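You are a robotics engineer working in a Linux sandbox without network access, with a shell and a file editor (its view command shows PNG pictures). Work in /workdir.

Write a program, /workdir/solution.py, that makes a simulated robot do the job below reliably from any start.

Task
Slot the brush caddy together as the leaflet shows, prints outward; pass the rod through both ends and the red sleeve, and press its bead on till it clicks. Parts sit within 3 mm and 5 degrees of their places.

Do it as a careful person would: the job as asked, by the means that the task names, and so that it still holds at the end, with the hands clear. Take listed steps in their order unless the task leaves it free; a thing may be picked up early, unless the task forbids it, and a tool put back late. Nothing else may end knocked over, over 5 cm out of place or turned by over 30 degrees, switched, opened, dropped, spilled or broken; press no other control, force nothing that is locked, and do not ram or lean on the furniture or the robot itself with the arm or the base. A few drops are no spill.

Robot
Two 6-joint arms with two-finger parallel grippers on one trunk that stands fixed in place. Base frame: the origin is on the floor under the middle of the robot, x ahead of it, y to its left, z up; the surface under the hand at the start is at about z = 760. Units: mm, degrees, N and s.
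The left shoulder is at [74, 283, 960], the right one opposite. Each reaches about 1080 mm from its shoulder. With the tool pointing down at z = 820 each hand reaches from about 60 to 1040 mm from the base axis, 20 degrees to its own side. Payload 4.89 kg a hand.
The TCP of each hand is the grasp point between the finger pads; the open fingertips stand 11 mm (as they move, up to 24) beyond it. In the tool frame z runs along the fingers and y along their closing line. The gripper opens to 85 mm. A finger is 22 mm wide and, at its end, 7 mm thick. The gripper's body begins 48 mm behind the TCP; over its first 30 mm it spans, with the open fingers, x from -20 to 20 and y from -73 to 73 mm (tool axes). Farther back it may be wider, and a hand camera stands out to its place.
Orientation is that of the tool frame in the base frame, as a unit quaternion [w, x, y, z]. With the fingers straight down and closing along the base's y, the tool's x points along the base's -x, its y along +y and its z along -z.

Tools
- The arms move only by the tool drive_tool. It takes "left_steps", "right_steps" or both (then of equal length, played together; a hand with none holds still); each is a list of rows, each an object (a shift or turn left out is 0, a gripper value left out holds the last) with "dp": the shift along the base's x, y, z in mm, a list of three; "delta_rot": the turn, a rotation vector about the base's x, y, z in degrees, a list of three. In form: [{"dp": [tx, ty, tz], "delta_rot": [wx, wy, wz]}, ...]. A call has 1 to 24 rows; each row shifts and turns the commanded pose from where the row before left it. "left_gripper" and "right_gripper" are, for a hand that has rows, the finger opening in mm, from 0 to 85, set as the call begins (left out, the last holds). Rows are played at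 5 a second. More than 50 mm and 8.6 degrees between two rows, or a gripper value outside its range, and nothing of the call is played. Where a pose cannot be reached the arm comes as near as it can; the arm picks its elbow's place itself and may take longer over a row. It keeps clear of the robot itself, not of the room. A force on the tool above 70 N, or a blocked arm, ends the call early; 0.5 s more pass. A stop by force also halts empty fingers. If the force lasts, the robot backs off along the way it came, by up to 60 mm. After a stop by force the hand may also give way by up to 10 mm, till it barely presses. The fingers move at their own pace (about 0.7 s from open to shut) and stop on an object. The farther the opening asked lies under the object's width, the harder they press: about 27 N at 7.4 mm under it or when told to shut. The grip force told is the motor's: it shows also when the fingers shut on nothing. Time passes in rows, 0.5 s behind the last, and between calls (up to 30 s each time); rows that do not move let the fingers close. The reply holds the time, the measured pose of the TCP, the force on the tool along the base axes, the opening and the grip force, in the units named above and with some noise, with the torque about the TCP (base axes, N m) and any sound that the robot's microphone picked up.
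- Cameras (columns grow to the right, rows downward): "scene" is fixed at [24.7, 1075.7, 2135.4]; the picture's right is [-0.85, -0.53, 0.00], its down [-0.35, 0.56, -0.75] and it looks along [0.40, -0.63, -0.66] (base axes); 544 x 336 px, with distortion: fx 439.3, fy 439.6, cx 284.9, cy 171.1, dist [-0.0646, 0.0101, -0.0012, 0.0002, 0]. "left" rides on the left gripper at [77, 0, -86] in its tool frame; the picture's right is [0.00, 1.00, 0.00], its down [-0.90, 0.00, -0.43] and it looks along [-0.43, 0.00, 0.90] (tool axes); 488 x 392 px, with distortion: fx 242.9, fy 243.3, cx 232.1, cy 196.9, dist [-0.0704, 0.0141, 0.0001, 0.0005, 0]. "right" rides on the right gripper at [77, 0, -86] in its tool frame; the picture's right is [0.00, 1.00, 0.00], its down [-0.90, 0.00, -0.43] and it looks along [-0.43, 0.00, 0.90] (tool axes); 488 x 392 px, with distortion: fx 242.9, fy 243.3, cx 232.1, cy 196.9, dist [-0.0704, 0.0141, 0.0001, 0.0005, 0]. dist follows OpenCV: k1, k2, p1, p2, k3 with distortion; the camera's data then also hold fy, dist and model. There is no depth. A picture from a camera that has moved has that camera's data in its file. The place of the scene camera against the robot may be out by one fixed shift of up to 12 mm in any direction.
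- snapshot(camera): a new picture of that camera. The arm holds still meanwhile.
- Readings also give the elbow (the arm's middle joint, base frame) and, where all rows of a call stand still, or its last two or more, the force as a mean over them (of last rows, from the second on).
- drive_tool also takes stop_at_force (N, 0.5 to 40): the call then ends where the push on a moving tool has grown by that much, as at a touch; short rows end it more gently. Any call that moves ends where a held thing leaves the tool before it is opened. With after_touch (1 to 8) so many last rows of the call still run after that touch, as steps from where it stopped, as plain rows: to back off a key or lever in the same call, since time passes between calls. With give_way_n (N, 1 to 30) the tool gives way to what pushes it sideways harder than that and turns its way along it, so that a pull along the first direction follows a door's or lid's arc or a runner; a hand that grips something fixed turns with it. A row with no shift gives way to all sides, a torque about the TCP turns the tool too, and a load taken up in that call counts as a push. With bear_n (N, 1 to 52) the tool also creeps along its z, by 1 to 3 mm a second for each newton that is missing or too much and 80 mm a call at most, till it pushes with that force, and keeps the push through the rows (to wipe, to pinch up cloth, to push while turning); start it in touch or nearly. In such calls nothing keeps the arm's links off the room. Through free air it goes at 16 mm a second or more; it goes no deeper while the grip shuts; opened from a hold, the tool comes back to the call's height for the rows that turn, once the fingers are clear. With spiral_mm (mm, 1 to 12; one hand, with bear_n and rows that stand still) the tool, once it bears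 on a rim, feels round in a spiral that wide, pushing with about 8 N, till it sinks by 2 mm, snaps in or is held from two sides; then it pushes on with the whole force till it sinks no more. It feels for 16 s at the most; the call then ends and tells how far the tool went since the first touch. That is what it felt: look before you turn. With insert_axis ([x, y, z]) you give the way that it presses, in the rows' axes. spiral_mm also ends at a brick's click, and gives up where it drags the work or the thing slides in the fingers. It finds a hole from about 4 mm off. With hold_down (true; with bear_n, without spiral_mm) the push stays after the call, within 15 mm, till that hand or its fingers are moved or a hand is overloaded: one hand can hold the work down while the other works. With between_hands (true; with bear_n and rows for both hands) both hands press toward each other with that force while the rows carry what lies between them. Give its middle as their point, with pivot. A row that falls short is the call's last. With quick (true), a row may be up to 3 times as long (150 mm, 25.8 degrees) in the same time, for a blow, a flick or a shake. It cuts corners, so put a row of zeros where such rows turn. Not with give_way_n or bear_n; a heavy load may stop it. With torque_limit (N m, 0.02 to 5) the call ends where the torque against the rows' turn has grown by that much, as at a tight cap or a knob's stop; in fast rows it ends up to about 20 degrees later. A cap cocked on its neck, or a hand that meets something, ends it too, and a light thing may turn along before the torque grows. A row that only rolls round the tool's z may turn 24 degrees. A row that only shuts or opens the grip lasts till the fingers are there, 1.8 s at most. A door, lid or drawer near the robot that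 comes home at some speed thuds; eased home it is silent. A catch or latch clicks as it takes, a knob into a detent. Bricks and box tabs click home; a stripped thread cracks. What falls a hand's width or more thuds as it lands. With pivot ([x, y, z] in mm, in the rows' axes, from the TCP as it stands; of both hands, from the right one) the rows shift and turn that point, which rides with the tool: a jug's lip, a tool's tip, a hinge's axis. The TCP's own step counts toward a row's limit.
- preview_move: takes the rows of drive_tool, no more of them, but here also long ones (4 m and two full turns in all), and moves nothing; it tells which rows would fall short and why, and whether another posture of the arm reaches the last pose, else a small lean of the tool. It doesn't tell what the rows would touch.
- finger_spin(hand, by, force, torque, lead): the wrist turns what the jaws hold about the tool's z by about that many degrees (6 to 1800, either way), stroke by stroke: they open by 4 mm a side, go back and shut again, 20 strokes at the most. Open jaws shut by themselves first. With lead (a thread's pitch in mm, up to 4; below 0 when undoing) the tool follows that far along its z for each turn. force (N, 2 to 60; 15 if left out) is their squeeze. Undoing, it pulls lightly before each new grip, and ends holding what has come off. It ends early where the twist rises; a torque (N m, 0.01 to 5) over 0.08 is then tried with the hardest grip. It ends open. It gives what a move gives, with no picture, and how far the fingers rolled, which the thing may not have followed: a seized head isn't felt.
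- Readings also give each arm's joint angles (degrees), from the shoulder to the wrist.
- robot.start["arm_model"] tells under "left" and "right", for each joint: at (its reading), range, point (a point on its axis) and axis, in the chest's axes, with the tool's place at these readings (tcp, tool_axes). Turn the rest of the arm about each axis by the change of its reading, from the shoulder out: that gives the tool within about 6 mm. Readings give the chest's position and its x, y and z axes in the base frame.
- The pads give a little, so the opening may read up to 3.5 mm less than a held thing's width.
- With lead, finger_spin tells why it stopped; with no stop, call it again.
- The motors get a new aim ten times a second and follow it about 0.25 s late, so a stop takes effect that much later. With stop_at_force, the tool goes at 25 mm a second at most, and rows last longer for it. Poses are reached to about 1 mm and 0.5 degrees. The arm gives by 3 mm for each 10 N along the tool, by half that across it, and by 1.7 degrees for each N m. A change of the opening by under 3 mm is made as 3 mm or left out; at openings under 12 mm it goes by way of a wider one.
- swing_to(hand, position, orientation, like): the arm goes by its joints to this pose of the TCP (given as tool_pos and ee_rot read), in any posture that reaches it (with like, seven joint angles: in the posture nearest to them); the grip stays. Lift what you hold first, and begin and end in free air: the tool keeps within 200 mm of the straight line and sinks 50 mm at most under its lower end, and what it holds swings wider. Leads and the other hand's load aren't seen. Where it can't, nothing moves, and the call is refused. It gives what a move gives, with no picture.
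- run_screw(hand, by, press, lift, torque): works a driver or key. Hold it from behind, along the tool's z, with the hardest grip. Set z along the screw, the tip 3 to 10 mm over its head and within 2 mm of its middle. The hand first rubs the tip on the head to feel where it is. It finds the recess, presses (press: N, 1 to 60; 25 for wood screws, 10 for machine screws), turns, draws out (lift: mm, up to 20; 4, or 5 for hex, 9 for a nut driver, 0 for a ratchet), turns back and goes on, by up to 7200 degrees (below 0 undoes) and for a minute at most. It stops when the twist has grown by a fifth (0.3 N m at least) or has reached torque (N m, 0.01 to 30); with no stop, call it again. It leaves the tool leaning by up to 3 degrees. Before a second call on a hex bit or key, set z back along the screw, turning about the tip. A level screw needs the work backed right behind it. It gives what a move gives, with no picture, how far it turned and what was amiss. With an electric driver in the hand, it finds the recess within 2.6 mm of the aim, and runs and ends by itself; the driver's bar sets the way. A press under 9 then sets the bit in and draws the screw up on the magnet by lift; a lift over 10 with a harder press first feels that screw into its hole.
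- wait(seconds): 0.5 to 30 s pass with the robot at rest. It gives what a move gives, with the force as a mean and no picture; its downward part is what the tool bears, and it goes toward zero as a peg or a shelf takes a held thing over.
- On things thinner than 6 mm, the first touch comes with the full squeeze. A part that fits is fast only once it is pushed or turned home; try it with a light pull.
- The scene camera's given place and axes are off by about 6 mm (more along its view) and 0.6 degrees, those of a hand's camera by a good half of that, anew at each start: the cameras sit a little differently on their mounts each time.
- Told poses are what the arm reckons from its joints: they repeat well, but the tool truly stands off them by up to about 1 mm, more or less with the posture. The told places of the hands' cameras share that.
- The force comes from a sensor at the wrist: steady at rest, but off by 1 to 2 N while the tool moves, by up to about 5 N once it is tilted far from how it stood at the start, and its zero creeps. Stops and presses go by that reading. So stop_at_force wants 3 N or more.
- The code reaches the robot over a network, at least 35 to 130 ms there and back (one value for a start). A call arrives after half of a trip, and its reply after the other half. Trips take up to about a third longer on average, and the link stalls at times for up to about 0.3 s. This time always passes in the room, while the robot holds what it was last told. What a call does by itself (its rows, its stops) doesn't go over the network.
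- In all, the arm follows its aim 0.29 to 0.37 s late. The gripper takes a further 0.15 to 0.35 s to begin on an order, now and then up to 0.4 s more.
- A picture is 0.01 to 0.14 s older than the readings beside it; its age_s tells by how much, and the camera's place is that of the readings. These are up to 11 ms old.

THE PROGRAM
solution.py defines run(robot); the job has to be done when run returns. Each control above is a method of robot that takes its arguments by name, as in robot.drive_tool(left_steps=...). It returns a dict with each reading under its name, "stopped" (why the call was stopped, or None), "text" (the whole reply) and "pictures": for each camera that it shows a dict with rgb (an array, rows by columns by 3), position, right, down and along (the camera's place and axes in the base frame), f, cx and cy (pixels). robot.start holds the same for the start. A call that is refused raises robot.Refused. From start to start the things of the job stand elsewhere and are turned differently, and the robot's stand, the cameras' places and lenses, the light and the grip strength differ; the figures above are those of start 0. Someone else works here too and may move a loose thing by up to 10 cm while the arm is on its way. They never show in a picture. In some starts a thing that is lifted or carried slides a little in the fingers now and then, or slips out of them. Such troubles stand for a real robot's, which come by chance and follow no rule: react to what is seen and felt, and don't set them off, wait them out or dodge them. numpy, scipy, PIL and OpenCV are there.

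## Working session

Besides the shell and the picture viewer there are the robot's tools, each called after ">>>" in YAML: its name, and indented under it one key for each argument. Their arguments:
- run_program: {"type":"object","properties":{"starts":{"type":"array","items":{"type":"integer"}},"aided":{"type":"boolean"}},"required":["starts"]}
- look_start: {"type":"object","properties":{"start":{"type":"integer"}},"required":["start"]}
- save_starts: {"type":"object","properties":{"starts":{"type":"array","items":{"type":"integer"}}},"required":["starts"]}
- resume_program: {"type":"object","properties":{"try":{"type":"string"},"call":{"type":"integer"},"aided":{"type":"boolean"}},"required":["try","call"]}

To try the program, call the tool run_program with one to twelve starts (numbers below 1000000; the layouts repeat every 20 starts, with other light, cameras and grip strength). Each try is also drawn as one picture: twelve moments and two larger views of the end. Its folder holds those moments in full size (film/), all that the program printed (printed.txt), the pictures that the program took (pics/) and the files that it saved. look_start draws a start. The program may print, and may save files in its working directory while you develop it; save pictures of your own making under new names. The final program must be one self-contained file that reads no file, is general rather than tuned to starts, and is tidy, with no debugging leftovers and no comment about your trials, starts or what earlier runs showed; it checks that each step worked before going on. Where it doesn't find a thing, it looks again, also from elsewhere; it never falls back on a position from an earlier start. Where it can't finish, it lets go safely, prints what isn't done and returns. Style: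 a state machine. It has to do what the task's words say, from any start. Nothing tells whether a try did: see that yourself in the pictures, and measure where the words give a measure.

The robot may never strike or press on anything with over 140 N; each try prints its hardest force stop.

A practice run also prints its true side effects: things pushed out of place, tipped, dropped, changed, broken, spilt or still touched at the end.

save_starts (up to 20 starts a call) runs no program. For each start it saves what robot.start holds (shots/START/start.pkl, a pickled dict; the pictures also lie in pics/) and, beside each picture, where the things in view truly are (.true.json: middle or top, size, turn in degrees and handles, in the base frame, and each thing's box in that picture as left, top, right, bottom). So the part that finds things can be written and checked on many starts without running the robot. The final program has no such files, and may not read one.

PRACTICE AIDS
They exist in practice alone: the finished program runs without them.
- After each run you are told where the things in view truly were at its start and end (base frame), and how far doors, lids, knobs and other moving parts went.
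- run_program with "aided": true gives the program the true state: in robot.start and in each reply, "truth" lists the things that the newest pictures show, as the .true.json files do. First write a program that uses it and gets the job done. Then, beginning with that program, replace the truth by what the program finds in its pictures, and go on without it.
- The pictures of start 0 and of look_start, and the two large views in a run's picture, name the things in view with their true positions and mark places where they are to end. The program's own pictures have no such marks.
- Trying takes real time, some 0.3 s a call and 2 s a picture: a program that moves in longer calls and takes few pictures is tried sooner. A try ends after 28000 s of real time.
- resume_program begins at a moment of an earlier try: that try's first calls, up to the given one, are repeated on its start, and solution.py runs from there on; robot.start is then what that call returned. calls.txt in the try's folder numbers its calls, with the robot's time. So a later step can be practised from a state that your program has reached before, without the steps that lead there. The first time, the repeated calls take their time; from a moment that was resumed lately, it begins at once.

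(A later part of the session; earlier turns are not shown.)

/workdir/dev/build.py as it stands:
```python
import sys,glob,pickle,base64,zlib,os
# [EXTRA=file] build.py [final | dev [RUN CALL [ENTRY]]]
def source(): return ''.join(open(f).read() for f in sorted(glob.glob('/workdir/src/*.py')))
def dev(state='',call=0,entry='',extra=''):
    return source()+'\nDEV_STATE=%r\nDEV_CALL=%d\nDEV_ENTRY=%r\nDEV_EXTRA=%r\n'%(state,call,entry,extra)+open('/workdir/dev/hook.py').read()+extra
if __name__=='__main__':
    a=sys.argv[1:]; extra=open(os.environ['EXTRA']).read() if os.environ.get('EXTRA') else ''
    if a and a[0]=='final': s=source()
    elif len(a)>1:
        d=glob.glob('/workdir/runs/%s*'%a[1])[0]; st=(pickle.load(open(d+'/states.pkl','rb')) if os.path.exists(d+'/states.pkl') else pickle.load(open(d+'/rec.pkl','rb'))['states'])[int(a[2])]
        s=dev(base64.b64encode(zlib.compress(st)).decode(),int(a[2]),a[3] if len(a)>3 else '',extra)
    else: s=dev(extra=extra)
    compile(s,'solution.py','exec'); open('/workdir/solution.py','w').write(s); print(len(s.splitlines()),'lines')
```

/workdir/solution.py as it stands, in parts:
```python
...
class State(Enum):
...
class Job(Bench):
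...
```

>>> run_program:
  starts: [44,45,47,48,50,51]

```text
start 44: the program ran to its end; ended at 788 s after 479 calls; force stops 0; side effects: none; picture: runs/029_start44/film.png
truly, at the start (base frame, mm): berry end panel middle [550.0, 225.0, 878.0], turned -90.0 degrees; berry end panel middle [490.0, 225.0, 878.0], turned -90.0 degrees; long divider middle [475.0, -240.0, 833.0], turned -90.0 degrees; flower side panel middle [575.0, -240.0, 832.0], turned -90.0 degrees; flower side panel middle [525.0, -240.0, 832.0], turned -90.0 degrees; short divider middle [540.0, 360.0, 828.0], turned -90.0 degrees; short divider middle [485.0, 360.0, 828.0], turned -90.0 degrees; short divider middle [430.0, 360.0, 828.0], turned -90.0 degrees; handle sleeve middle [422.0, -240.0, 825.0], turned 5.0 degrees; handle rod middle [369.0, -236.0, 827.0], turned 180.0 degrees; handle bead middle [415.0, 222.0, 825.0], turned 91.0 degrees; caddy floor middle [470.0, 20.0, 806.0], turned -90.0 degrees; felt block middle [725.0, 155.0, 774.0], turned -55.0 degrees; caddy work board middle [470.0, 20.0, 793.0], turned -90.0 degrees; drying box door middle [801.0, -226.0, 887.0], turned to 0.0 degrees (shut 0.0, open 110.0); wax tin middle [750.0, 245.0, 770.0], turned -90.0 degrees
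truly, at the end (base frame, mm): berry end panel middle [470.0, -65.0, 879.0], turned 0.0 degrees; berry end panel middle [470.0, 105.0, 879.0], turned 180.0 degrees; long divider middle [470.0, 20.0, 834.0], turned -90.0 degrees; flower side panel middle [515.0, 20.0, 844.0], turned 90.0 degrees; flower side panel middle [425.0, 20.0, 844.0], turned -90.0 degrees; short divider middle [470.0, -22.0, 840.0], turned 0.0 degrees; short divider middle [470.0, 20.0, 840.0], turned 0.0 degrees; short divider middle [470.0, 62.0, 840.0], turned 0.0 degrees; handle sleeve middle [470.0, 22.0, 938.0], turned 1.0 degrees; handle rod middle [469.0, 14.0, 939.0], turned 180.0 degrees; handle bead middle [470.0, 120.0, 939.0], turned 174.0 degrees; caddy floor middle [470.0, 20.0, 806.0], turned -90.0 degrees; drying box door middle [801.0, -226.0, 887.0], turned to 0.0 degrees (shut 0.0, open 110.0); mixing cup middle [732.0, 358.0, 795.0], turned -90.0 degrees; caddy work board middle [470.0, 20.0, 793.0], turned -90.0 degrees; paint cup middle [720.0, 450.0, 790.0], turned -90.0 degrees
truly, parts that move: drying box door turns from 0 (shut) to 110 (open) degrees: 0 at the start, 0 to 0 on the way, 0 at the end; drying box knob turns from -35 (shut) to 35 (open) degrees: -35 at the start, -35 to -35 on the way, -35 at the end
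The caddy is together.

start 45: the program ran to its end; ended at 799 s after 479 calls; force stops 0; side effects: none; picture: runs/029_start45/film.png
truly, at the start (base frame, mm): berry end panel middle [600.0, 175.0, 878.0], turned -90.0 degrees; berry end panel middle [540.0, 175.0, 878.0], turned -90.0 degrees; long divider middle [525.0, -290.0, 833.0], turned -90.0 degrees; flower side panel middle [625.0, -290.0, 832.0], turned -90.0 degrees; flower side panel middle [575.0, -290.0, 832.0], turned -90.0 degrees; short divider middle [590.0, 310.0, 828.0], turned -90.0 degrees; short divider middle [535.0, 310.0, 828.0], turned -90.0 degrees; short divider middle [480.0, 310.0, 828.0], turned -90.0 degrees; handle sleeve middle [472.0, -290.0, 825.0], turned 5.0 degrees; handle rod middle [419.0, -286.0, 827.0], turned 180.0 degrees; handle bead middle [465.0, 172.0, 825.0], turned 91.0 degrees; drying box door middle [851.0, -276.0, 887.0], turned to 0.0 degrees (shut 0.0, open 110.0); drying box knob middle [844.0, -454.0, 840.0], turned to -35.0 degrees (shut -35.0, open 35.0); drying box plug middle [770.0, -648.0, 920.0], turned 180.0 degrees; leaflet middle [980.0, -315.0, 1133.0], turned -90.0 degrees; caddy floor middle [520.0, -30.0, 806.0], turned -90.0 degrees
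truly, at the end (base frame, mm): berry end panel middle [520.0, -115.0, 879.0], turned 0.0 degrees; berry end panel middle [520.0, 55.0, 879.0], turned -180.0 degrees; long divider middle [520.0, -30.0, 834.0], turned -90.0 degrees; flower side panel middle [565.0, -30.0, 844.0], turned 90.0 degrees; flower side panel middle [475.0, -30.0, 844.0], turned -90.0 degrees; short divider middle [520.0, -72.0, 840.0], turned 0.0 degrees; short divider middle [520.0, -29.0, 840.0], turned 0.0 degrees; short divider middle [520.0, 12.0, 840.0], turned 0.0 degrees; handle sleeve middle [521.0, -29.0, 938.0], turned 4.0 degrees; handle rod middle [521.0, -36.0, 939.0], turned -180.0 degrees; handle bead middle [520.0, 69.0, 939.0], turned 179.0 degrees; drying box door middle [851.0, -276.0, 887.0], turned to 0.0 degrees (shut 0.0, open 110.0); caddy floor middle [520.0, -30.0, 806.0], turned -90.0 degrees; mixing cup middle [782.0, 308.0, 795.0], turned -90.0 degrees; caddy work board middle [520.0, -30.0, 793.0], turned -90.0 degrees; paint cup middle [770.0, 400.0, 790.0], turned -90.0 degrees
truly, parts that move: drying box door turns from 0 (shut) to 110 (open) degrees: 0 at the start, 0 to 0 on the way, 0 at the end; drying box knob turns from -35 (shut) to 35 (open) degrees: -35 at the start, -35 to -35 on the way, -35 at the end
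The caddy is together.

start 47: the program ran to its end; ended at 734 s after 498 calls; force stops 0; side effects: none; picture: runs/029_start47/film.png
truly, at the start (base frame, mm): berry end panel middle [600.0, 225.0, 878.0], turned -90.0 degrees; berry end panel middle [540.0, 225.0, 878.0], turned -90.0 degrees; long divider middle [525.0, -240.0, 833.0], turned -90.0 degrees; flower side panel middle [625.0, -240.0, 832.0], turned -90.0 degrees; flower side panel middle [575.0, -240.0, 832.0], turned -90.0 degrees; short divider middle [590.0, 360.0, 828.0], turned -90.0 degrees; short divider middle [535.0, 360.0, 828.0], turned -90.0 degrees; short divider middle [480.0, 360.0, 828.0], turned -90.0 degrees; handle sleeve middle [472.0, -240.0, 825.0], turned 5.0 degrees; handle rod middle [419.0, -236.0, 827.0], turned 180.0 degrees; handle bead middle [465.0, 222.0, 825.0], turned 91.0 degrees; caddy floor middle [520.0, 20.0, 806.0], turned -90.0 degrees; caddy work board middle [520.0, 20.0, 793.0], turned -90.0 degrees; drying box door middle [851.0, -226.0, 887.0], turned to 0.0 degrees (shut 0.0, open 110.0); mixing cup middle [782.0, 358.0, 795.0], turned -90.0 degrees; wax tin middle [800.0, 245.0, 770.0], turned -90.0 degrees
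truly, at the end (base frame, mm): berry end panel middle [513.0, -68.0, 815.0], turned -22.0 degrees; berry end panel middle [520.0, 105.0, 879.0], turned -180.0 degrees; long divider middle [525.0, -240.0, 833.0], turned -90.0 degrees; flower side panel middle [625.0, -240.0, 832.0], turned -90.0 degrees; flower side panel middle [575.0, -240.0, 832.0], turned -90.0 degrees; handle sleeve middle [472.0, -240.0, 825.0], turned -16.0 degrees; handle rod middle [419.0, -236.0, 827.0], turned 180.0 degrees; handle bead middle [465.0, 222.0, 825.0], turned 91.0 degrees; caddy floor middle [520.0, 20.0, 806.0], turned -90.0 degrees; mixing cup middle [782.0, 358.0, 795.0], turned -90.0 degrees; caddy work board middle [520.0, 20.0, 793.0], turned -90.0 degrees; drying box plug middle [770.0, -598.0, 920.0], turned 180.0 degrees; paint cup middle [770.0, 450.0, 790.0], turned -90.0 degrees; wax tin middle [800.0, 245.0, 770.0], turned -90.0 degrees; felt block middle [775.0, 155.0, 774.0], turned -55.0 degrees; leaflet middle [980.0, -265.0, 1133.0], turned -90.0 degrees
truly, parts that move: drying box door turns from 0 (shut) to 110 (open) degrees: 0 at the start, 0 to 0 on the way, 0 at the end; drying box knob turns from -35 (shut) to 35 (open) degrees: -35 at the start, -35 to -35 on the way, -35 at the end
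Setback in LINE_UP_PLATE (right end): the end slipped out of the left hand
Setback in HAND_OVER (right end): the end cannot be passed on
Setback in HAND_OVER (right end): the end cannot be passed on
Setback in HAND_OVER (right end): the end cannot be passed on
Setback in HAND_OVER (right end): the end cannot be passed on
Setback in HAND_OVER (right end): the end cannot be passed on
Not done: right end, long divider, near side, far side, left short divider, middle short divider, right short divider, sleeve, rod, bead

start 48: the program ran to its end; ended at 786 s after 480 calls; force stops 0; side effects: none; picture: runs/029_start48/film.png
truly, at the start (base frame, mm): berry end panel middle [550.0, 175.0, 878.0], turned -90.0 degrees; berry end panel middle [490.0, 175.0, 878.0], turned -90.0 degrees; long divider middle [475.0, -290.0, 833.0], turned -90.0 degrees; flower side panel middle [575.0, -290.0, 832.0], turned -90.0 degrees; flower side panel middle [525.0, -290.0, 832.0], turned -90.0 degrees; short divider middle [540.0, 310.0, 828.0], turned -90.0 degrees; short divider middle [485.0, 310.0, 828.0], turned -90.0 degrees; short divider middle [430.0, 310.0, 828.0], turned -90.0 degrees; handle sleeve middle [422.0, -290.0, 825.0], turned 5.0 degrees; handle rod middle [369.0, -286.0, 827.0], turned 180.0 degrees; handle bead middle [415.0, 172.0, 825.0], turned 91.0 degrees; drying box door middle [801.0, -276.0, 887.0], turned to 0.0 degrees (shut 0.0, open 110.0); mixing cup middle [732.0, 308.0, 795.0], turned -90.0 degrees; paint cup middle [720.0, 400.0, 790.0], turned -90.0 degrees; leaflet middle [930.0, -315.0, 1133.0], turned -90.0 degrees; wax tin middle [750.0, 195.0, 770.0], turned -90.0 degrees
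truly, at the end (base frame, mm): berry end panel middle [470.0, -115.0, 879.0], turned 0.0 degrees; berry end panel middle [470.0, 54.0, 879.0], turned 180.0 degrees; long divider middle [470.0, -30.0, 834.0], turned -90.0 degrees; flower side panel middle [515.0, -30.0, 844.0], turned 90.0 degrees; flower side panel middle [425.0, -30.0, 844.0], turned -90.0 degrees; short divider middle [470.0, -72.0, 840.0], turned 0.0 degrees; short divider middle [470.0, -29.0, 840.0], turned 0.0 degrees; short divider middle [469.0, 12.0, 840.0], turned 0.0 degrees; handle sleeve middle [469.0, -30.0, 938.0], turned -167.0 degrees; handle rod middle [469.0, -36.0, 939.0], turned -180.0 degrees; handle bead middle [469.0, 70.0, 939.0], turned -176.0 degrees; caddy floor middle [470.0, -30.0, 806.0], turned -90.0 degrees; drying box door middle [801.0, -276.0, 887.0], turned to 0.0 degrees (shut 0.0, open 110.0); mixing cup middle [732.0, 308.0, 795.0], turned -90.0 degrees; caddy work board middle [470.0, -30.0, 793.0], turned -90.0 degrees; paint cup middle [720.0, 400.0, 790.0], turned -90.0 degrees
truly, parts that move: drying box door turns from 0 (shut) to 110 (open) degrees: 0 at the start, 0 to 0 on the way, 0 at the end; drying box knob turns from -35 (shut) to 35 (open) degrees: -35 at the start, -35 to -35 on the way, -35 at the end
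The caddy is together.

start 50: the program ran to its end; ended at 1037 s after 654 calls; force stops 0; side effects: none; picture: runs/029_start50/film.png
truly, at the start (base frame, mm): berry end panel middle [600.0, 125.0, 878.0], turned -90.0 degrees; berry end panel middle [540.0, 125.0, 878.0], turned -90.0 degrees; long divider middle [525.0, -340.0, 833.0], turned -90.0 degrees; flower side panel middle [625.0, -340.0, 832.0], turned -90.0 degrees; flower side panel middle [575.0, -340.0, 832.0], turned -90.0 degrees; short divider middle [590.0, 260.0, 828.0], turned -90.0 degrees; short divider middle [535.0, 260.0, 828.0], turned -90.0 degrees; short divider middle [480.0, 260.0, 828.0], turned -90.0 degrees; handle sleeve middle [472.0, -340.0, 825.0], turned 5.0 degrees; handle rod middle [419.0, -336.0, 827.0], turned 180.0 degrees; handle bead middle [465.0, 122.0, 825.0], turned 91.0 degrees; caddy floor middle [520.0, -80.0, 806.0], turned -90.0 degrees; caddy work board middle [520.0, -80.0, 793.0], turned -90.0 degrees; drying box door middle [851.0, -326.0, 887.0], turned to 0.0 degrees (shut 0.0, open 110.0); felt block middle [775.0, 55.0, 774.0], turned -55.0 degrees; mixing cup middle [782.0, 258.0, 795.0], turned -90.0 degrees
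truly, at the end (base frame, mm): berry end panel middle [520.0, -165.0, 879.0], turned 0.0 degrees; berry end panel middle [520.0, 4.0, 879.0], turned 180.0 degrees; long divider middle [520.0, -80.0, 834.0], turned -90.0 degrees; flower side panel middle [565.0, -80.0, 844.0], turned 90.0 degrees; flower side panel middle [475.0, -80.0, 844.0], turned -90.0 degrees; short divider middle [520.0, -81.0, 840.0], turned 0.0 degrees; short divider middle [520.0, -38.0, 840.0], turned 0.0 degrees; short divider middle [458.0, -106.0, 846.0], turned -53.0 degrees; handle sleeve middle [472.0, -340.0, 825.0], turned -18.0 degrees; handle rod middle [419.0, -336.0, 827.0], turned 180.0 degrees; handle bead middle [465.0, 122.0, 825.0], turned 91.0 degrees; drying box door middle [851.0, -326.0, 887.0], turned to 0.0 degrees (shut 0.0, open 110.0); caddy floor middle [520.0, -80.0, 806.0], turned -90.0 degrees; mixing cup middle [782.0, 258.0, 795.0], turned -90.0 degrees; caddy work board middle [520.0, -80.0, 793.0], turned -90.0 degrees; paint cup middle [770.0, 350.0, 790.0], turned -90.0 degrees
truly, parts that move: drying box door turns from 0 (shut) to 110 (open) degrees: 0 at the start, 0 to 0 on the way, 0 at the end; drying box knob turns from -35 (shut) to 35 (open) degrees: -35 at the start, -35 to -35 on the way, -35 at the end
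Setback in LINE_UP_PLATE (left short divider): the short slipped out of the left hand
Setback in PICK (right short divider): the short lies where the fingers cannot get at it
Setback in PICK (right short divider): the short lies where the fingers cannot get at it
Setback in PICK (right short divider): the short lies where the fingers cannot get at it
Setback in PICK (right short divider): the short lies where the fingers cannot get at it
Setback in PICK (right short divider): the short lies where the fingers cannot get at it
Setback in PICK (right short divider): the short lies where the fingers cannot get at it
Not done: right short divider, sleeve, rod, bead

start 51: the program ran to its end; ended at 778 s after 478 calls; force stops 0; side effects: none; picture: runs/029_start51/film.png
truly, at the start (base frame, mm): berry end panel middle [550.0, 225.0, 878.0], turned -90.0 degrees; berry end panel middle [490.0, 225.0, 878.0], turned -90.0 degrees; long divider middle [475.0, -240.0, 833.0], turned -90.0 degrees; flower side panel middle [575.0, -240.0, 832.0], turned -90.0 degrees; flower side panel middle [525.0, -240.0, 832.0], turned -90.0 degrees; short divider middle [540.0, 360.0, 828.0], turned -90.0 degrees; short divider middle [485.0, 360.0, 828.0], turned -90.0 degrees; short divider middle [430.0, 360.0, 828.0], turned -90.0 degrees; handle sleeve middle [422.0, -240.0, 825.0], turned 5.0 degrees; handle rod middle [369.0, -236.0, 827.0], turned 180.0 degrees; handle bead middle [415.0, 222.0, 825.0], turned 91.0 degrees; drying box door middle [801.0, -226.0, 887.0], turned to 0.0 degrees (shut 0.0, open 110.0); leaflet middle [930.0, -265.0, 1133.0], turned -90.0 degrees; mixing cup middle [732.0, 358.0, 795.0], turned -90.0 degrees; drying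 box knob middle [794.0, -404.0, 840.0], turned to -35.0 degrees (shut -35.0, open 35.0); paint cup middle [720.0, 450.0, 790.0], turned -90.0 degrees
truly, at the end (base frame, mm): berry end panel middle [470.0, -65.0, 879.0], turned 0.0 degrees; berry end panel middle [470.0, 105.0, 879.0], turned 180.0 degrees; long divider middle [470.0, 20.0, 834.0], turned -90.0 degrees; flower side panel middle [515.0, 20.0, 844.0], turned 90.0 degrees; flower side panel middle [425.0, 21.0, 844.0], turned -90.0 degrees; short divider middle [470.0, -21.0, 840.0], turned 0.0 degrees; short divider middle [470.0, 20.0, 840.0], turned 0.0 degrees; short divider middle [470.0, 62.0, 840.0], turned 0.0 degrees; handle sleeve middle [470.0, 21.0, 938.0], turned -11.0 degrees; handle rod middle [470.0, 14.0, 939.0], turned 180.0 degrees; handle bead middle [471.0, 119.0, 939.0], turned 179.0 degrees; caddy floor middle [470.0, 20.0, 806.0], turned -90.0 degrees; drying box door middle [801.0, -226.0, 887.0], turned to 0.0 degrees (shut 0.0, open 110.0); mixing cup middle [732.0, 358.0, 795.0], turned -90.0 degrees; caddy work board middle [470.0, 20.0, 793.0], turned -90.0 degrees; paint cup middle [720.0, 450.0, 790.0], turned -90.0 degrees
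truly, parts that move: drying box door turns from 0 (shut) to 110 (open) degrees: 0 at the start, 0 to 0 on the way, 0 at the end; drying box knob turns from -35 (shut) to 35 (open) degrees: -35 at the start, -35 to -35 on the way, -35 at the end
The caddy is together.
```

View /workdir/runs/029_start47/film.png

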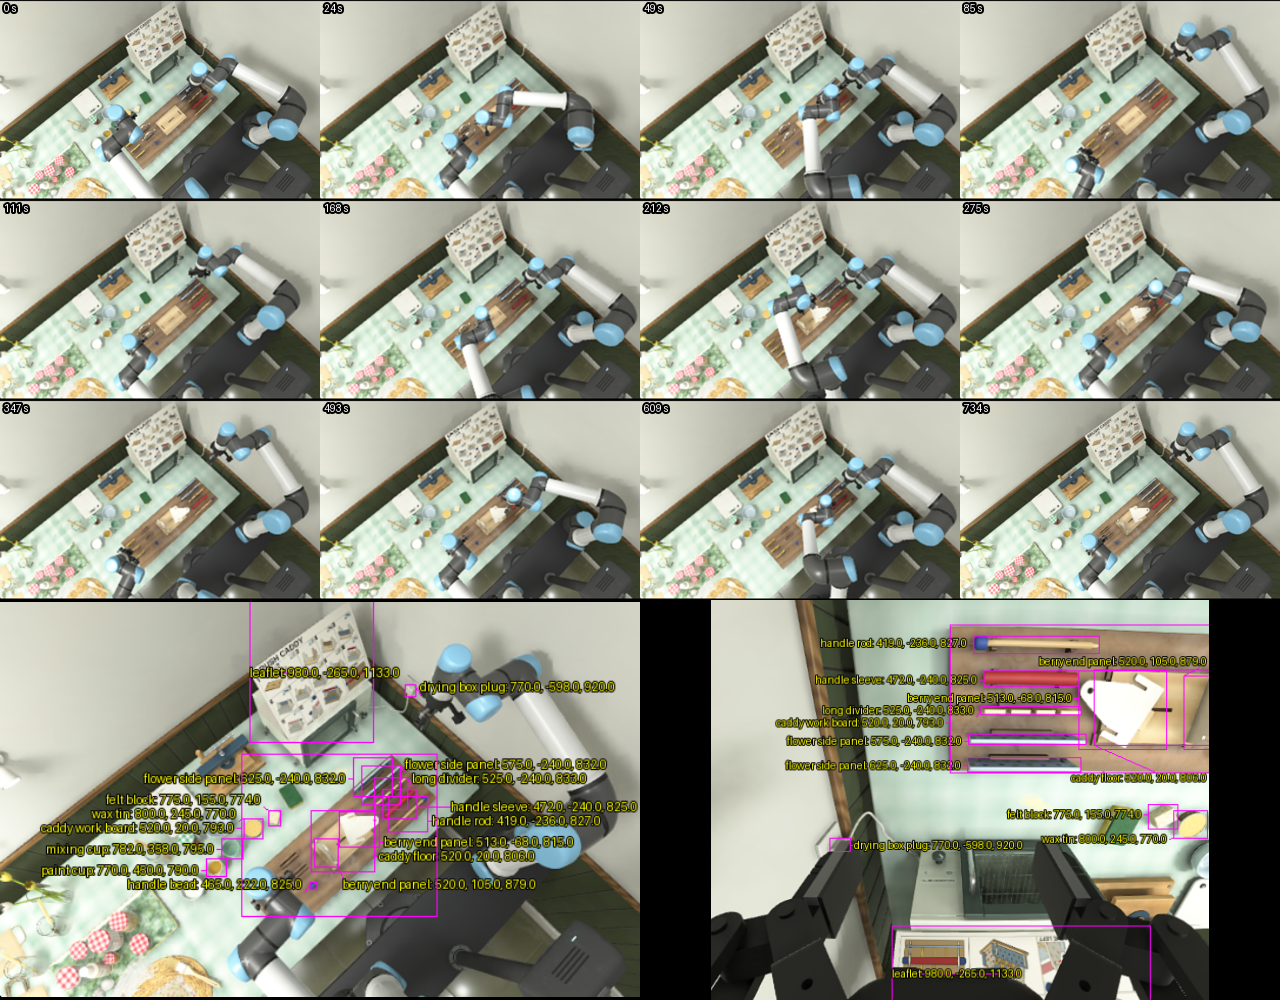

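View /workdir/runs/029_start50/film.png

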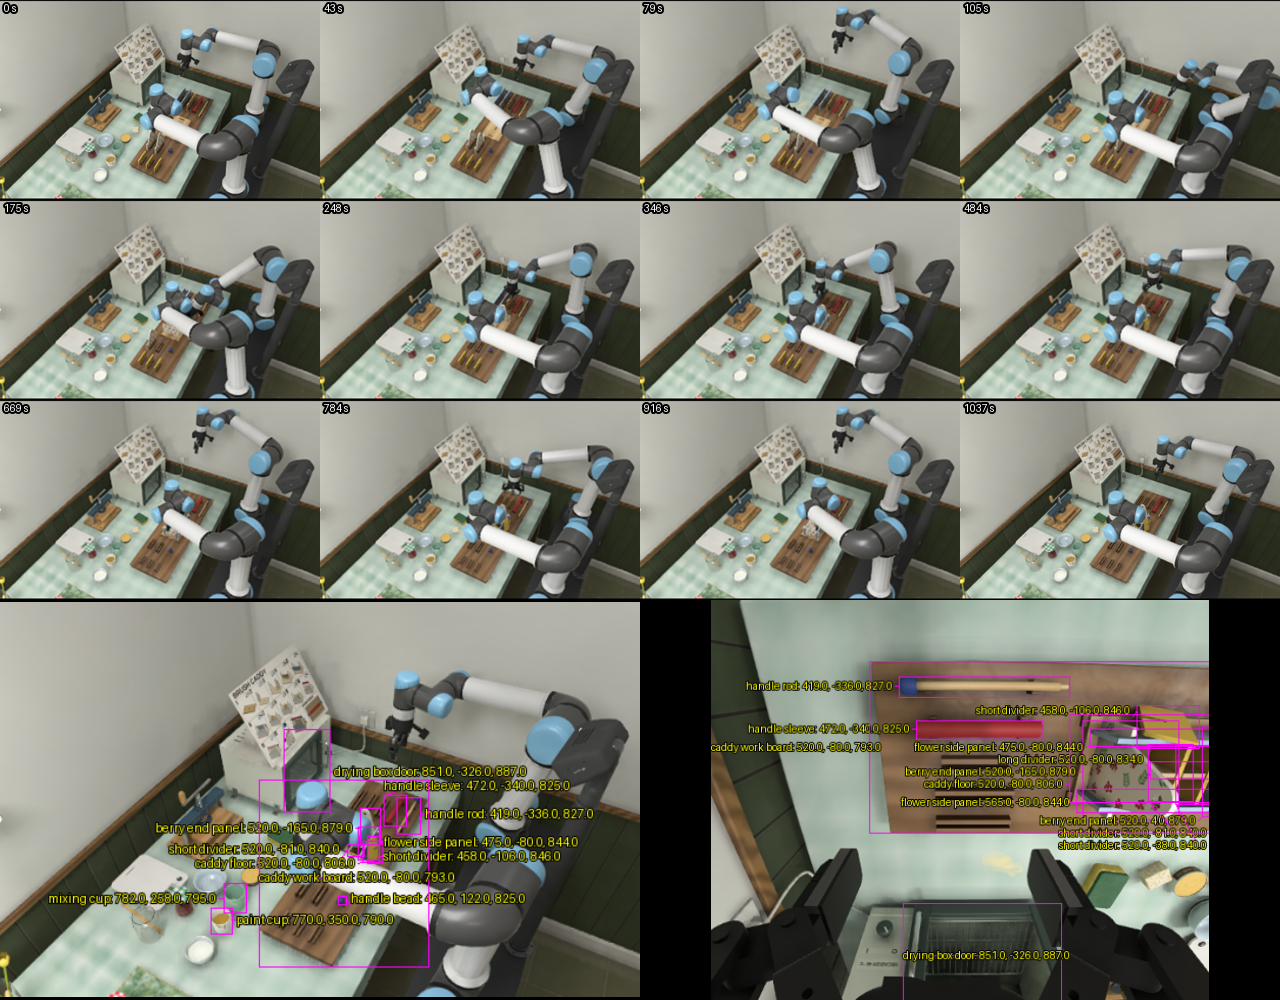

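```bash
cd /workdir; ls runs/029_start47 ; ls runs/029_start47/pics | wc -l; sed -n 120,175p runs/029_start47/calls.txt | tr '\n' ';'; grep -l "slipped out" runs/*/printed.txt
```

```text
calls.txt
film
film.png
pics
printed.txt
solution.py
234
120 185.0 s snapshot;121 185.8 s preview_move;122 189.3 s drive_tool;123 189.5 s preview_move;124 193.0 s drive_tool;125 194.3 s drive_tool;126 194.3 s snapshot;127 195.5 s drive_tool;128 198.2 s drive_tool;129 199.7 s drive_tool;130 200.6 s drive_tool;131 202.1 s drive_tool;132 204.1 s preview_move;133 207.8 s drive_tool;134 208.0 s preview_move;135 209.9 s drive_tool;136 211.6 s drive_tool;137 211.6 s snapshot;138 211.8 s preview_move;139 214.1 s drive_tool;140 214.2 s snapshot;141 214.3 s preview_move;142 218.1 s drive_tool;143 218.1 s snapshot;144 218.3 s preview_move;145 221.2 s drive_tool;146 221.3 s snapshot;147 221.6 s preview_move;148 227.1 s drive_tool;149 229.0 s drive_tool;150 229.0 s snapshot;151 229.2 s preview_move;152 231.7 s drive_tool;153 231.9 s preview_move;154 235.6 s drive_tool;155 235.7 s snapshot;156 236.0 s preview_move;157 238.3 s drive_tool;158 238.3 s snapshot;159 238.6 s preview_move;160 242.3 s drive_tool;161 242.4 s snapshot;162 242.5 s preview_move;163 245.4 s drive_tool;164 245.5 s snapshot;165 245.8 s preview_move;166 251.2 s drive_tool;167 253.1 s drive_tool;168 253.2 s snapshot;169 253.4 s preview_move;170 256.7 s drive_tool;171 256.9 s preview_move;172 259.6 s drive_tool;173 259.6 s snapshot;174 259.8 s preview_move;175 262.1 s drive_tool;runs/017_start1/printed.txt
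runs/017_start19/printed.txt
runs/017_start2/printed.txt
runs/017_start9/printed.txt
runs/019_start19/printed.txt
runs/020_start19/printed.txt
runs/025_start42/printed.txt
runs/029_start47/printed.txt
runs/029_start50/printed.txt
```

```bash
cd /workdir && cp solution.py /tmp/final_c7a.py && cp -r src /tmp/src_c7b && cat dev/x_drop.py; cat dev/calls.py dev/pics.py; grep -n -B6 -A14 "slipped out" runs/025_start42/log.txt | cut -c1-200; cat > dev/x_stop.py <<'E'
# ---- stop at the second setback
_as=Job.after_setback
def _a(self,state,setback):
    s=_as(self,state,setback)
    return State.END if sum(self.setbacks.values())>=2 else s
Job.after_setback=_a
E
EXTRA=dev/x_stop.py python dev/build.py dev
```

```text
# ---- forced drops
DROP_P=0.0;DROP_R=1.0
_drive0=Hand.drive; _take0=Hand.take; _D=dict(rng=None,seen=set())
def _take(self,part):
    handed=self.partner.load is part
    _take0(self,part); self.drop=None
    if _D['rng'] is None: _D['rng']=np.random.default_rng(int(abs(self.position).sum()*1000)+self.robot.n)
    rng=_D['rng']; key=(part.kind,_D['job'].step.name)
    if not handed and key not in _D['seen']:
        _D['seen'].add(key)
        if rng.random()<(DROP_P if part.is_plate else DROP_R): self.drop=[int(rng.random()>0.25),rng.uniform(0.2,1.0)]
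def _drive(self,*goals,stride=30.0,**options):
    if self.load and getattr(self,'drop',None) and not options and difference(self.aim,goals[-1])[0]>30:
        if self.drop[0]==0:
            poses=self.through(goals,10.0); k=max(1,int(len(poses)*self.drop[1])); self.drop=None
            _drive0(self,*poses[:k][::-1][::2][::-1],stride=stride)
            print('DROP',self.load.kind,apply(inverse(_D['job'].caddy.pose),self.load.middle).round(0),'#%d'%self.robot.n)
            self.robot.drive_tool(**{self.name+'_steps':[{}]*2,self.name+'_gripper':min(85,self.gap+14)})
            _drive0(self,self.aim,**{self.name+'_gripper':0}); _drive0(self,self.aim); _drive0(self,self.aim)
            return _drive0(self,*goals,stride=stride)
        self.drop[0]-=1
    return _drive0(self,*goals,stride=stride,**options)
Hand.take=_take; Hand.drive=_drive
_work0=Job.work
def _work(self,*a):
    _D['job']=self; return _work0(self,*a)
Job.work=_work
import sys,glob,pickle,numpy as np
np.set_printoptions(precision=1,suppress=True,linewidth=200)
R=pickle.load(open(glob.glob('/workdir/runs/%s*'%sys.argv[1])[0]+'/rec.pkl','rb'));a,b=int(sys.argv[2]),int(sys.argv[3])
for i,(n,kw,r) in enumerate(R['log']):
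    i+=R['call']
    if not a<=i<=b or n=='start': continue
    if isinstance(r,str): print(i,n,'REFUSED',r);continue
    if n in('snapshot','preview_move'):
        if len(sys.argv)>4: print(i,n,kw.get('camera',''),r['text'][:300] if n!='snapshot' else '')
        continue
    for h in('left','right'):
        if h+'_steps' in kw or n=='wait':
            st=kw.get(h+'_steps',[])
            print(i,h[0],len(st),np.sum([s['dp'] for s in st],0),{k:v for k,v in kw.items() if 'steps' not in k},'t',r['time'],r[h+'_tool_pos'],'F',r[h+'_wrist_force'],'gap',r[h+'_finger_gap'],r[h+'_finger_force'],(r['stopped'] or '')[:60])
    if len(sys.argv)>4 and sys.argv[4]=='t': print(r['text'])
import sys,glob,pickle,numpy as np,cv2
sys.path.insert(0,'/workdir/dev'); from vis import sheet
# pics.py RUN first last [scale cols]
R=pickle.load(open(glob.glob('/workdir/runs/%s*'%sys.argv[1])[0]+'/rec.pkl','rb'));a,b=int(sys.argv[2]),int(sys.argv[3]);sc=float(sys.argv[4]) if len(sys.argv)>4 else 1;ims=[]
for i,(n,kw,r) in enumerate(R['log']):
    if n=='snapshot' and a<=i+R['call']<=b:
        im=cv2.resize(np.ascontiguousarray(r['pictures'][kw['camera']]['rgb'][::-1,::-1]),None,fx=sc,fy=sc,interpolation=cv2.INTER_CUBIC);cv2.putText(im,'%d %s'%(i+R['call'],kw['camera']),(4,14),0,.5,(255,255,0));ims.append(im)
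sheet(ims,int(sys.argv[5]) if len(sys.argv)>5 else 4)
23-   feel #108 left [  -0.   -0. -135.] 10N left -0.2 F[ 0.1 -0.2  0.2]
24-   M4 #111  | floor 0.04/995
25-!! Setback in LINE_UP_PLATE (left end): the floor is no longer where it was
26-[find_floor] left end #111 t=192 cpu=60
27-[calibrate] left end #114 t=200 cpu=60
28-   #142 stopped: stopped in row 15 (left hand): the held thing left the tool; the commanded pose is now the measured one
29:!! Setback in CALIBRATE (left end): the end slipped out of the left hand
30-[calibrate] left end #142 t=240 cpu=63
31-   M5 #179 node d[ 1.  -0.7 -0.2] r[-0.1  0.1  0. ] 
32-      node d[-0.2 -0.4  0.6] r[-0.   0.  -0.1] 
33-      node d[ 0.  -0.3  0.5] r[ 0.   0.  -0.1]  | floor 0.87/6650
34-[search] left end #179 t=295 cpu=67
35-   F end 0.75 [ 12.9 171.1  19.2] y [0.53 0.82 0.22] z [ 0.17  0.16 -0.97]
36-[pick] left end #231 t=370 cpu=80
37-   feel #236 left [ -0.  -0. -45.] 10N left -0.4 F[0.2 0.  0.1]
38-   L #237 end d[0.1 0.1 0.1] r[-0.2  0.2 -0.3] 0.76  (M6 0.76/1216 | M7 0.76/1217)
39-   feel #239 left [  2.3  -1.6 -49.9] 6N left 0.0 F[-0.1  0.3 -0.1]
40-[hand_over] left end #242 t=398 cpu=81
41-   #243 right hand would fall short: row 5 (row 5: joint 6 at its end (1 is at the shoulder); short by 25.0 mm and 15.0 degrees; another posture of the arm re
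42-   L #251 end d[0.8 0.1 0.7] r[ 1.  -0.3 -0.3] 0.89  (M8 0.90/208 | M9 0.90/211)
43-   feel #253 right [-17.6  30.5 -35.5] 6N left -0.0 F[1.8 1.3 0.9]
1953 lines
```

>>> run_program:
  starts: [47,50]

```text
start 47: the program ran to its end; ended at 796 s after 478 calls; force stops 0; side effects: none; picture: runs/030_start47/film.png
truly, at the start (base frame, mm): berry end panel middle [600.0, 225.0, 878.0], turned -90.0 degrees; berry end panel middle [540.0, 225.0, 878.0], turned -90.0 degrees; long divider middle [525.0, -240.0, 833.0], turned -90.0 degrees; flower side panel middle [625.0, -240.0, 832.0], turned -90.0 degrees; flower side panel middle [575.0, -240.0, 832.0], turned -90.0 degrees; short divider middle [590.0, 360.0, 828.0], turned -90.0 degrees; short divider middle [535.0, 360.0, 828.0], turned -90.0 degrees; short divider middle [480.0, 360.0, 828.0], turned -90.0 degrees; handle sleeve middle [472.0, -240.0, 825.0], turned 5.0 degrees; handle rod middle [419.0, -236.0, 827.0], turned 180.0 degrees; handle bead middle [465.0, 222.0, 825.0], turned 91.0 degrees; caddy floor middle [520.0, 20.0, 806.0], turned -90.0 degrees; caddy work board middle [520.0, 20.0, 793.0], turned -90.0 degrees; drying box door middle [851.0, -226.0, 887.0], turned to 0.0 degrees (shut 0.0, open 110.0); mixing cup middle [782.0, 358.0, 795.0], turned -90.0 degrees; wax tin middle [800.0, 245.0, 770.0], turned -90.0 degrees
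truly, at the end (base frame, mm): berry end panel middle [520.0, -64.0, 879.0], turned 0.0 degrees; berry end panel middle [520.0, 105.0, 879.0], turned -180.0 degrees; long divider middle [520.0, 20.0, 834.0], turned -90.0 degrees; flower side panel middle [565.0, 20.0, 844.0], turned 90.0 degrees; flower side panel middle [475.0, 20.0, 844.0], turned -90.0 degrees; short divider middle [520.0, -22.0, 840.0], turned 0.0 degrees; short divider middle [520.0, 20.0, 840.0], turned 0.0 degrees; short divider middle [520.0, 62.0, 840.0], turned 0.0 degrees; handle sleeve middle [520.0, 21.0, 938.0], turned 8.0 degrees; handle rod middle [520.0, 15.0, 939.0], turned -180.0 degrees; handle bead middle [519.0, 120.0, 939.0], turned 179.0 degrees; drying box door middle [851.0, -226.0, 887.0], turned to 0.0 degrees (shut 0.0, open 110.0); caddy floor middle [520.0, 20.0, 806.0], turned -90.0 degrees; mixing cup middle [782.0, 358.0, 795.0], turned -90.0 degrees; caddy work board middle [520.0, 20.0, 793.0], turned -90.0 degrees; paint cup middle [770.0, 450.0, 790.0], turned -90.0 degrees
truly, parts that move: drying box door turns from 0 (shut) to 110 (open) degrees: 0 at the start, 0 to 0 on the way, 0 at the end; drying box knob turns from -35 (shut) to 35 (open) degrees: -35 at the start, -35 to -35 on the way, -35 at the end
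The caddy is together.
END #478 t=796 cpu=146

start 50: the program ran to its end; ended at 353 s after 225 calls; force stops 0; side effects: none; picture: runs/030_start50/film.png
truly, at the start (base frame, mm): berry end panel middle [600.0, 125.0, 878.0], turned -90.0 degrees; berry end panel middle [540.0, 125.0, 878.0], turned -90.0 degrees; long divider middle [525.0, -340.0, 833.0], turned -90.0 degrees; flower side panel middle [625.0, -340.0, 832.0], turned -90.0 degrees; flower side panel middle [575.0, -340.0, 832.0], turned -90.0 degrees; short divider middle [590.0, 260.0, 828.0], turned -90.0 degrees; short divider middle [535.0, 260.0, 828.0], turned -90.0 degrees; short divider middle [480.0, 260.0, 828.0], turned -90.0 degrees; handle sleeve middle [472.0, -340.0, 825.0], turned 5.0 degrees; handle rod middle [419.0, -336.0, 827.0], turned 180.0 degrees; handle bead middle [465.0, 122.0, 825.0], turned 91.0 degrees; caddy floor middle [520.0, -80.0, 806.0], turned -90.0 degrees; caddy work board middle [520.0, -80.0, 793.0], turned -90.0 degrees; drying box door middle [851.0, -326.0, 887.0], turned to 0.0 degrees (shut 0.0, open 110.0); felt block middle [775.0, 55.0, 774.0], turned -55.0 degrees; mixing cup middle [782.0, 258.0, 795.0], turned -90.0 degrees
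truly, at the end (base frame, mm): berry end panel middle [520.0, -165.0, 879.0], turned 0.0 degrees; berry end panel middle [520.0, 5.0, 879.0], turned -180.0 degrees; long divider middle [525.0, -339.0, 833.0], turned -90.0 degrees; flower side panel middle [625.0, -340.0, 832.0], turned -90.0 degrees; flower side panel middle [575.0, -340.0, 832.0], turned -90.0 degrees; short divider middle [590.0, 260.0, 828.0], turned -90.0 degrees; short divider middle [535.0, 260.0, 828.0], turned -90.0 degrees; short divider middle [480.0, 260.0, 828.0], turned -90.0 degrees; handle sleeve middle [472.0, -340.0, 825.0], turned -16.0 degrees; handle rod middle [419.0, -336.0, 827.0], turned 180.0 degrees; handle bead middle [465.0, 122.0, 825.0], turned 91.0 degrees; caddy floor middle [520.0, -80.0, 806.0], turned -90.0 degrees; caddy work board middle [520.0, -80.0, 793.0], turned -90.0 degrees; drying box door middle [851.0, -326.0, 887.0], turned to 0.0 degrees (shut 0.0, open 110.0); drying box knob middle [844.0, -504.0, 840.0], turned to -35.0 degrees (shut -35.0, open 35.0); mixing cup middle [782.0, 258.0, 795.0], turned -90.0 degrees
truly, parts that move: drying box door turns from 0 (shut) to 110 (open) degrees: 0 at the start, 0 to 0 on the way, 0 at the end; drying box knob turns from -35 (shut) to 35 (open) degrees: -35 at the start, -35 to -35 on the way, -35 at the end
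Setback in PICK (left end): the end slipped out of the left hand
Setback in PICK (long divider): the long slipped out of the right hand
Not done: long divider, near side, far side, left short divider, middle short divider, right short divider, sleeve, rod, bead
END #225 t=353 cpu=62
```

```bash
cd /workdir && grep -v "   F " runs/030_start50/log.txt | cut -c1-200; python dev/calls.py 030_start50 95 102; python dev/calls.py 030_start50 218 226;  python dev/calls.py 025_start42 138 143
```

```text
[find_floor] left end #0 t=0 cpu=1
[calibrate] left end #3 t=4 cpu=1
   M1 #39 node d[ 1.3  3.2 -6.4] r[ 0.1 -0.   0.1] 
      node d[ 1.3 -0.8  6.1] r[-0.1  0.3 -0.1] 
      node d[ 2.6 -3.1 -0.6] r[ 0.1  0.  -0.3]  | floor 0.93/6494
[search] left end #39 t=51 cpu=3
   M2 #91  | floor 0.91/8950
[pick] left end #91 t=121 cpu=39
   L #97 end d[-0.3  0.5 -0. ] r[-0.1  0.1 -0.1] 0.97  (M3 0.98/294 | M4 0.98/295)
   feel #99 left [  0.   0. -50.] 6N left 0.1 F[ 0.3 -0.3  0.9]
   #102 stopped: stopped in row 4 (left hand): the held thing left the tool; the commanded pose is now the measured one
!! Setback in PICK (left end): the end slipped out of the left hand
[search] left end #102 t=168 cpu=40
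   M5 #155  | floor 0.91/8891
[pick] left end #155 t=241 cpu=51
   L #161 end d[-0.2  0.7 -0.1] r[-0.2  0.  -0.1] 0.95  (M6 0.96/298 | M7 0.96/309)
   feel #163 left [  1.3   0.  -50. ] 6N left 0.3 F[-0.2 -0.1  0.6]
[line_up_plate] left end #166 t=265 cpu=51
   feel #169 left [ -0.  -0. -30.] 10N left 0.4 F[-0.3  0.5  0.2]
   M8 #172  | floor 0.86/1279
   L #173 end d[-0.8 -1.4 -0. ] r[-0.  -0.2 -0.3] 0.74  (M9 0.92/324 0.66/797 | M10 0.92/324 0.66/797)
   L #176 end d[-0.  -0.1 -0. ] r[ 0. -0. -0.] 0.76  (M11 0.90/324 0.71/801 | M12 0.90/323 0.71/801)
[insert_plate] left end #177 t=279 cpu=53
   feel #178 left [ -0.  -0. -17.] 7N left 1.7 F[-1.4 -0.5  5. ]
[check_plate] left end #180 t=285 cpu=53
   L #184 end d[ 0.3  0.8 -0.7] r[ 0.2 -0.3 -0. ] 0.75  (M13 0.83/289 0.72/717 | M14 0.83/289 0.72/717)
[pick] right end #184 t=287 cpu=54
   L #190 end d[-0.5  0.4 -0.1] r[-0.2 -0.1  0. ] 0.95  (M15 0.96/305 | M16 0.96/304)
   feel #192 left [  0.1  -0.  -50. ] 6N left 0.2 F[-0.3 -0.6  0.7]
[line_up_plate] right end #195 t=305 cpu=55
   feel #199 left [  -0.   -0. -135.] 10N left -0.2 F[-0.4  0.3  0.6]
   M17 #202  | floor 0.83/713
   L #203 end d[ 0.2 -0.2  0.3] r[0.2 0.1 0.5] 0.75  (M18 0.86/319 0.71/799 | M19 0.86/319 0.71/797)
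   L #206 end d[ 0.1 -0.3  0.1] r[-0.  -0.1 -0. ] 0.78  (M20 0.87/319 0.74/802 | M21 0.87/319 0.74/802)
[insert_plate] right end #207 t=326 cpu=60
   feel #208 left [ -0.  -0. -17.] 7N left 2.1 F[-1.7 -0.7  4.6]
[check_plate] right end #210 t=332 cpu=60
   L #214 end d[-0.2  0.5  0.4] r[ 0.1 -0.2  0.2] 0.81  (M22 0.87/285 0.79/714 | M23 0.87/285 0.79/714)
[pick] long divider #214 t=334 cpu=61
   L #220 long d[0.2 0.5 0.1] r[-0.4 -0.  -0.1] 0.92  (M24 0.92/504 | M25 0.93/689)
   feel #222 right [  0.1   0.  -50. ] 6N left 0.0 F[ 0.6 -0.7  0.4]
   #225 stopped: stopped in row 4 (right hand): the held thing left the tool; the commanded pose is now the measured one
!! Setback in PICK (long divider): the long slipped out of the right hand
!! Not done: long divider, near side, far side, left short divider, middle short divider, right short divider, sleeve, rod, bead
!! END #225 t=353 cpu=62
96 l 14 [ 40.  -96.4 -77.9] {} t 159.7 [539.9, 124.0, 994.0] F [-0.3, 0.1, 0.8] gap 25.7 0.1 
98 l 1 [0.1 0.1 0.4] {} t 161.0 [539.9, 124.1, 994.1] F [-0.1, -0.1, 0.8] gap 25.7 0.0 
99 l 11 [  0.   0. -50.] {'stop_at_force': 6} t 163.9 [539.9, 123.9, 944.4] F [0.3, -0.3, 0.9] gap 25.7 0.0 
100 l 1 [0. 0. 0.] {'left_gripper': 0} t 165.3 [540.0, 123.9, 944.4] F [0.6, -0.2, 1.2] gap 6.0 26.6 
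101 l 1 [0. 0. 0.] {} t 166.2 [540.0, 123.9, 944.4] F [0.6, -0.5, 1.0] gap 6.0 27.0 
102 l 4 [ 0.1  0.  41. ] {} t 167.9 [539.9, 123.9, 985.6] F [-0.3, -0.8, -0.1] gap 0.0 22.2 stopped in row 4 (left hand): the held thing left the tool; 
219 r 11 [  42.1 -104.8  -21.7] {} t 344.1 [525.3, -338.2, 917.8] F [0.3, -0.3, 0.0] gap 25.9 0.1 
221 r 1 [-0.4  0.3  0.5] {} t 345.6 [525.1, -338.2, 918.2] F [0.1, -0.3, 0.3] gap 25.9 0.1 
222 r 11 [  0.1   0.  -50. ] {'stop_at_force': 6} t 348.5 [524.5, -337.7, 868.4] F [0.6, -0.7, 0.4] gap 25.9 0.1 
223 r 1 [0. 0. 0.] {'right_gripper': 0} t 350.1 [524.5, -337.7, 868.4] F [0.4, -0.6, 0.4] gap 6.0 27.3 
224 r 1 [0. 0. 0.] {} t 351.0 [524.5, -337.7, 868.4] F [0.7, -0.6, 0.3] gap 6.0 26.9 
225 r 4 [-0.4  0.  41. ] {} t 352.7 [524.2, -337.8, 909.6] F [0.4, -0.4, -0.3] gap 0.0 21.6 stopped in row 4 (right hand): the held thing left the tool;
139 l 8 [-173.3    0.   -44.8] {} t 235.5 [428.1, -32.0, 1009.7] F [1.1, 0.2, -1.2] gap 5.9 39.3 
142 l 15 [116.4 124.5  11.4] {} t 239.6 [543.9, 91.4, 1020.9] F [0.3, 0.3, -0.5] gap 0.0 31.1 stopped in row 15 (left hand): the held thing left the tool;
```

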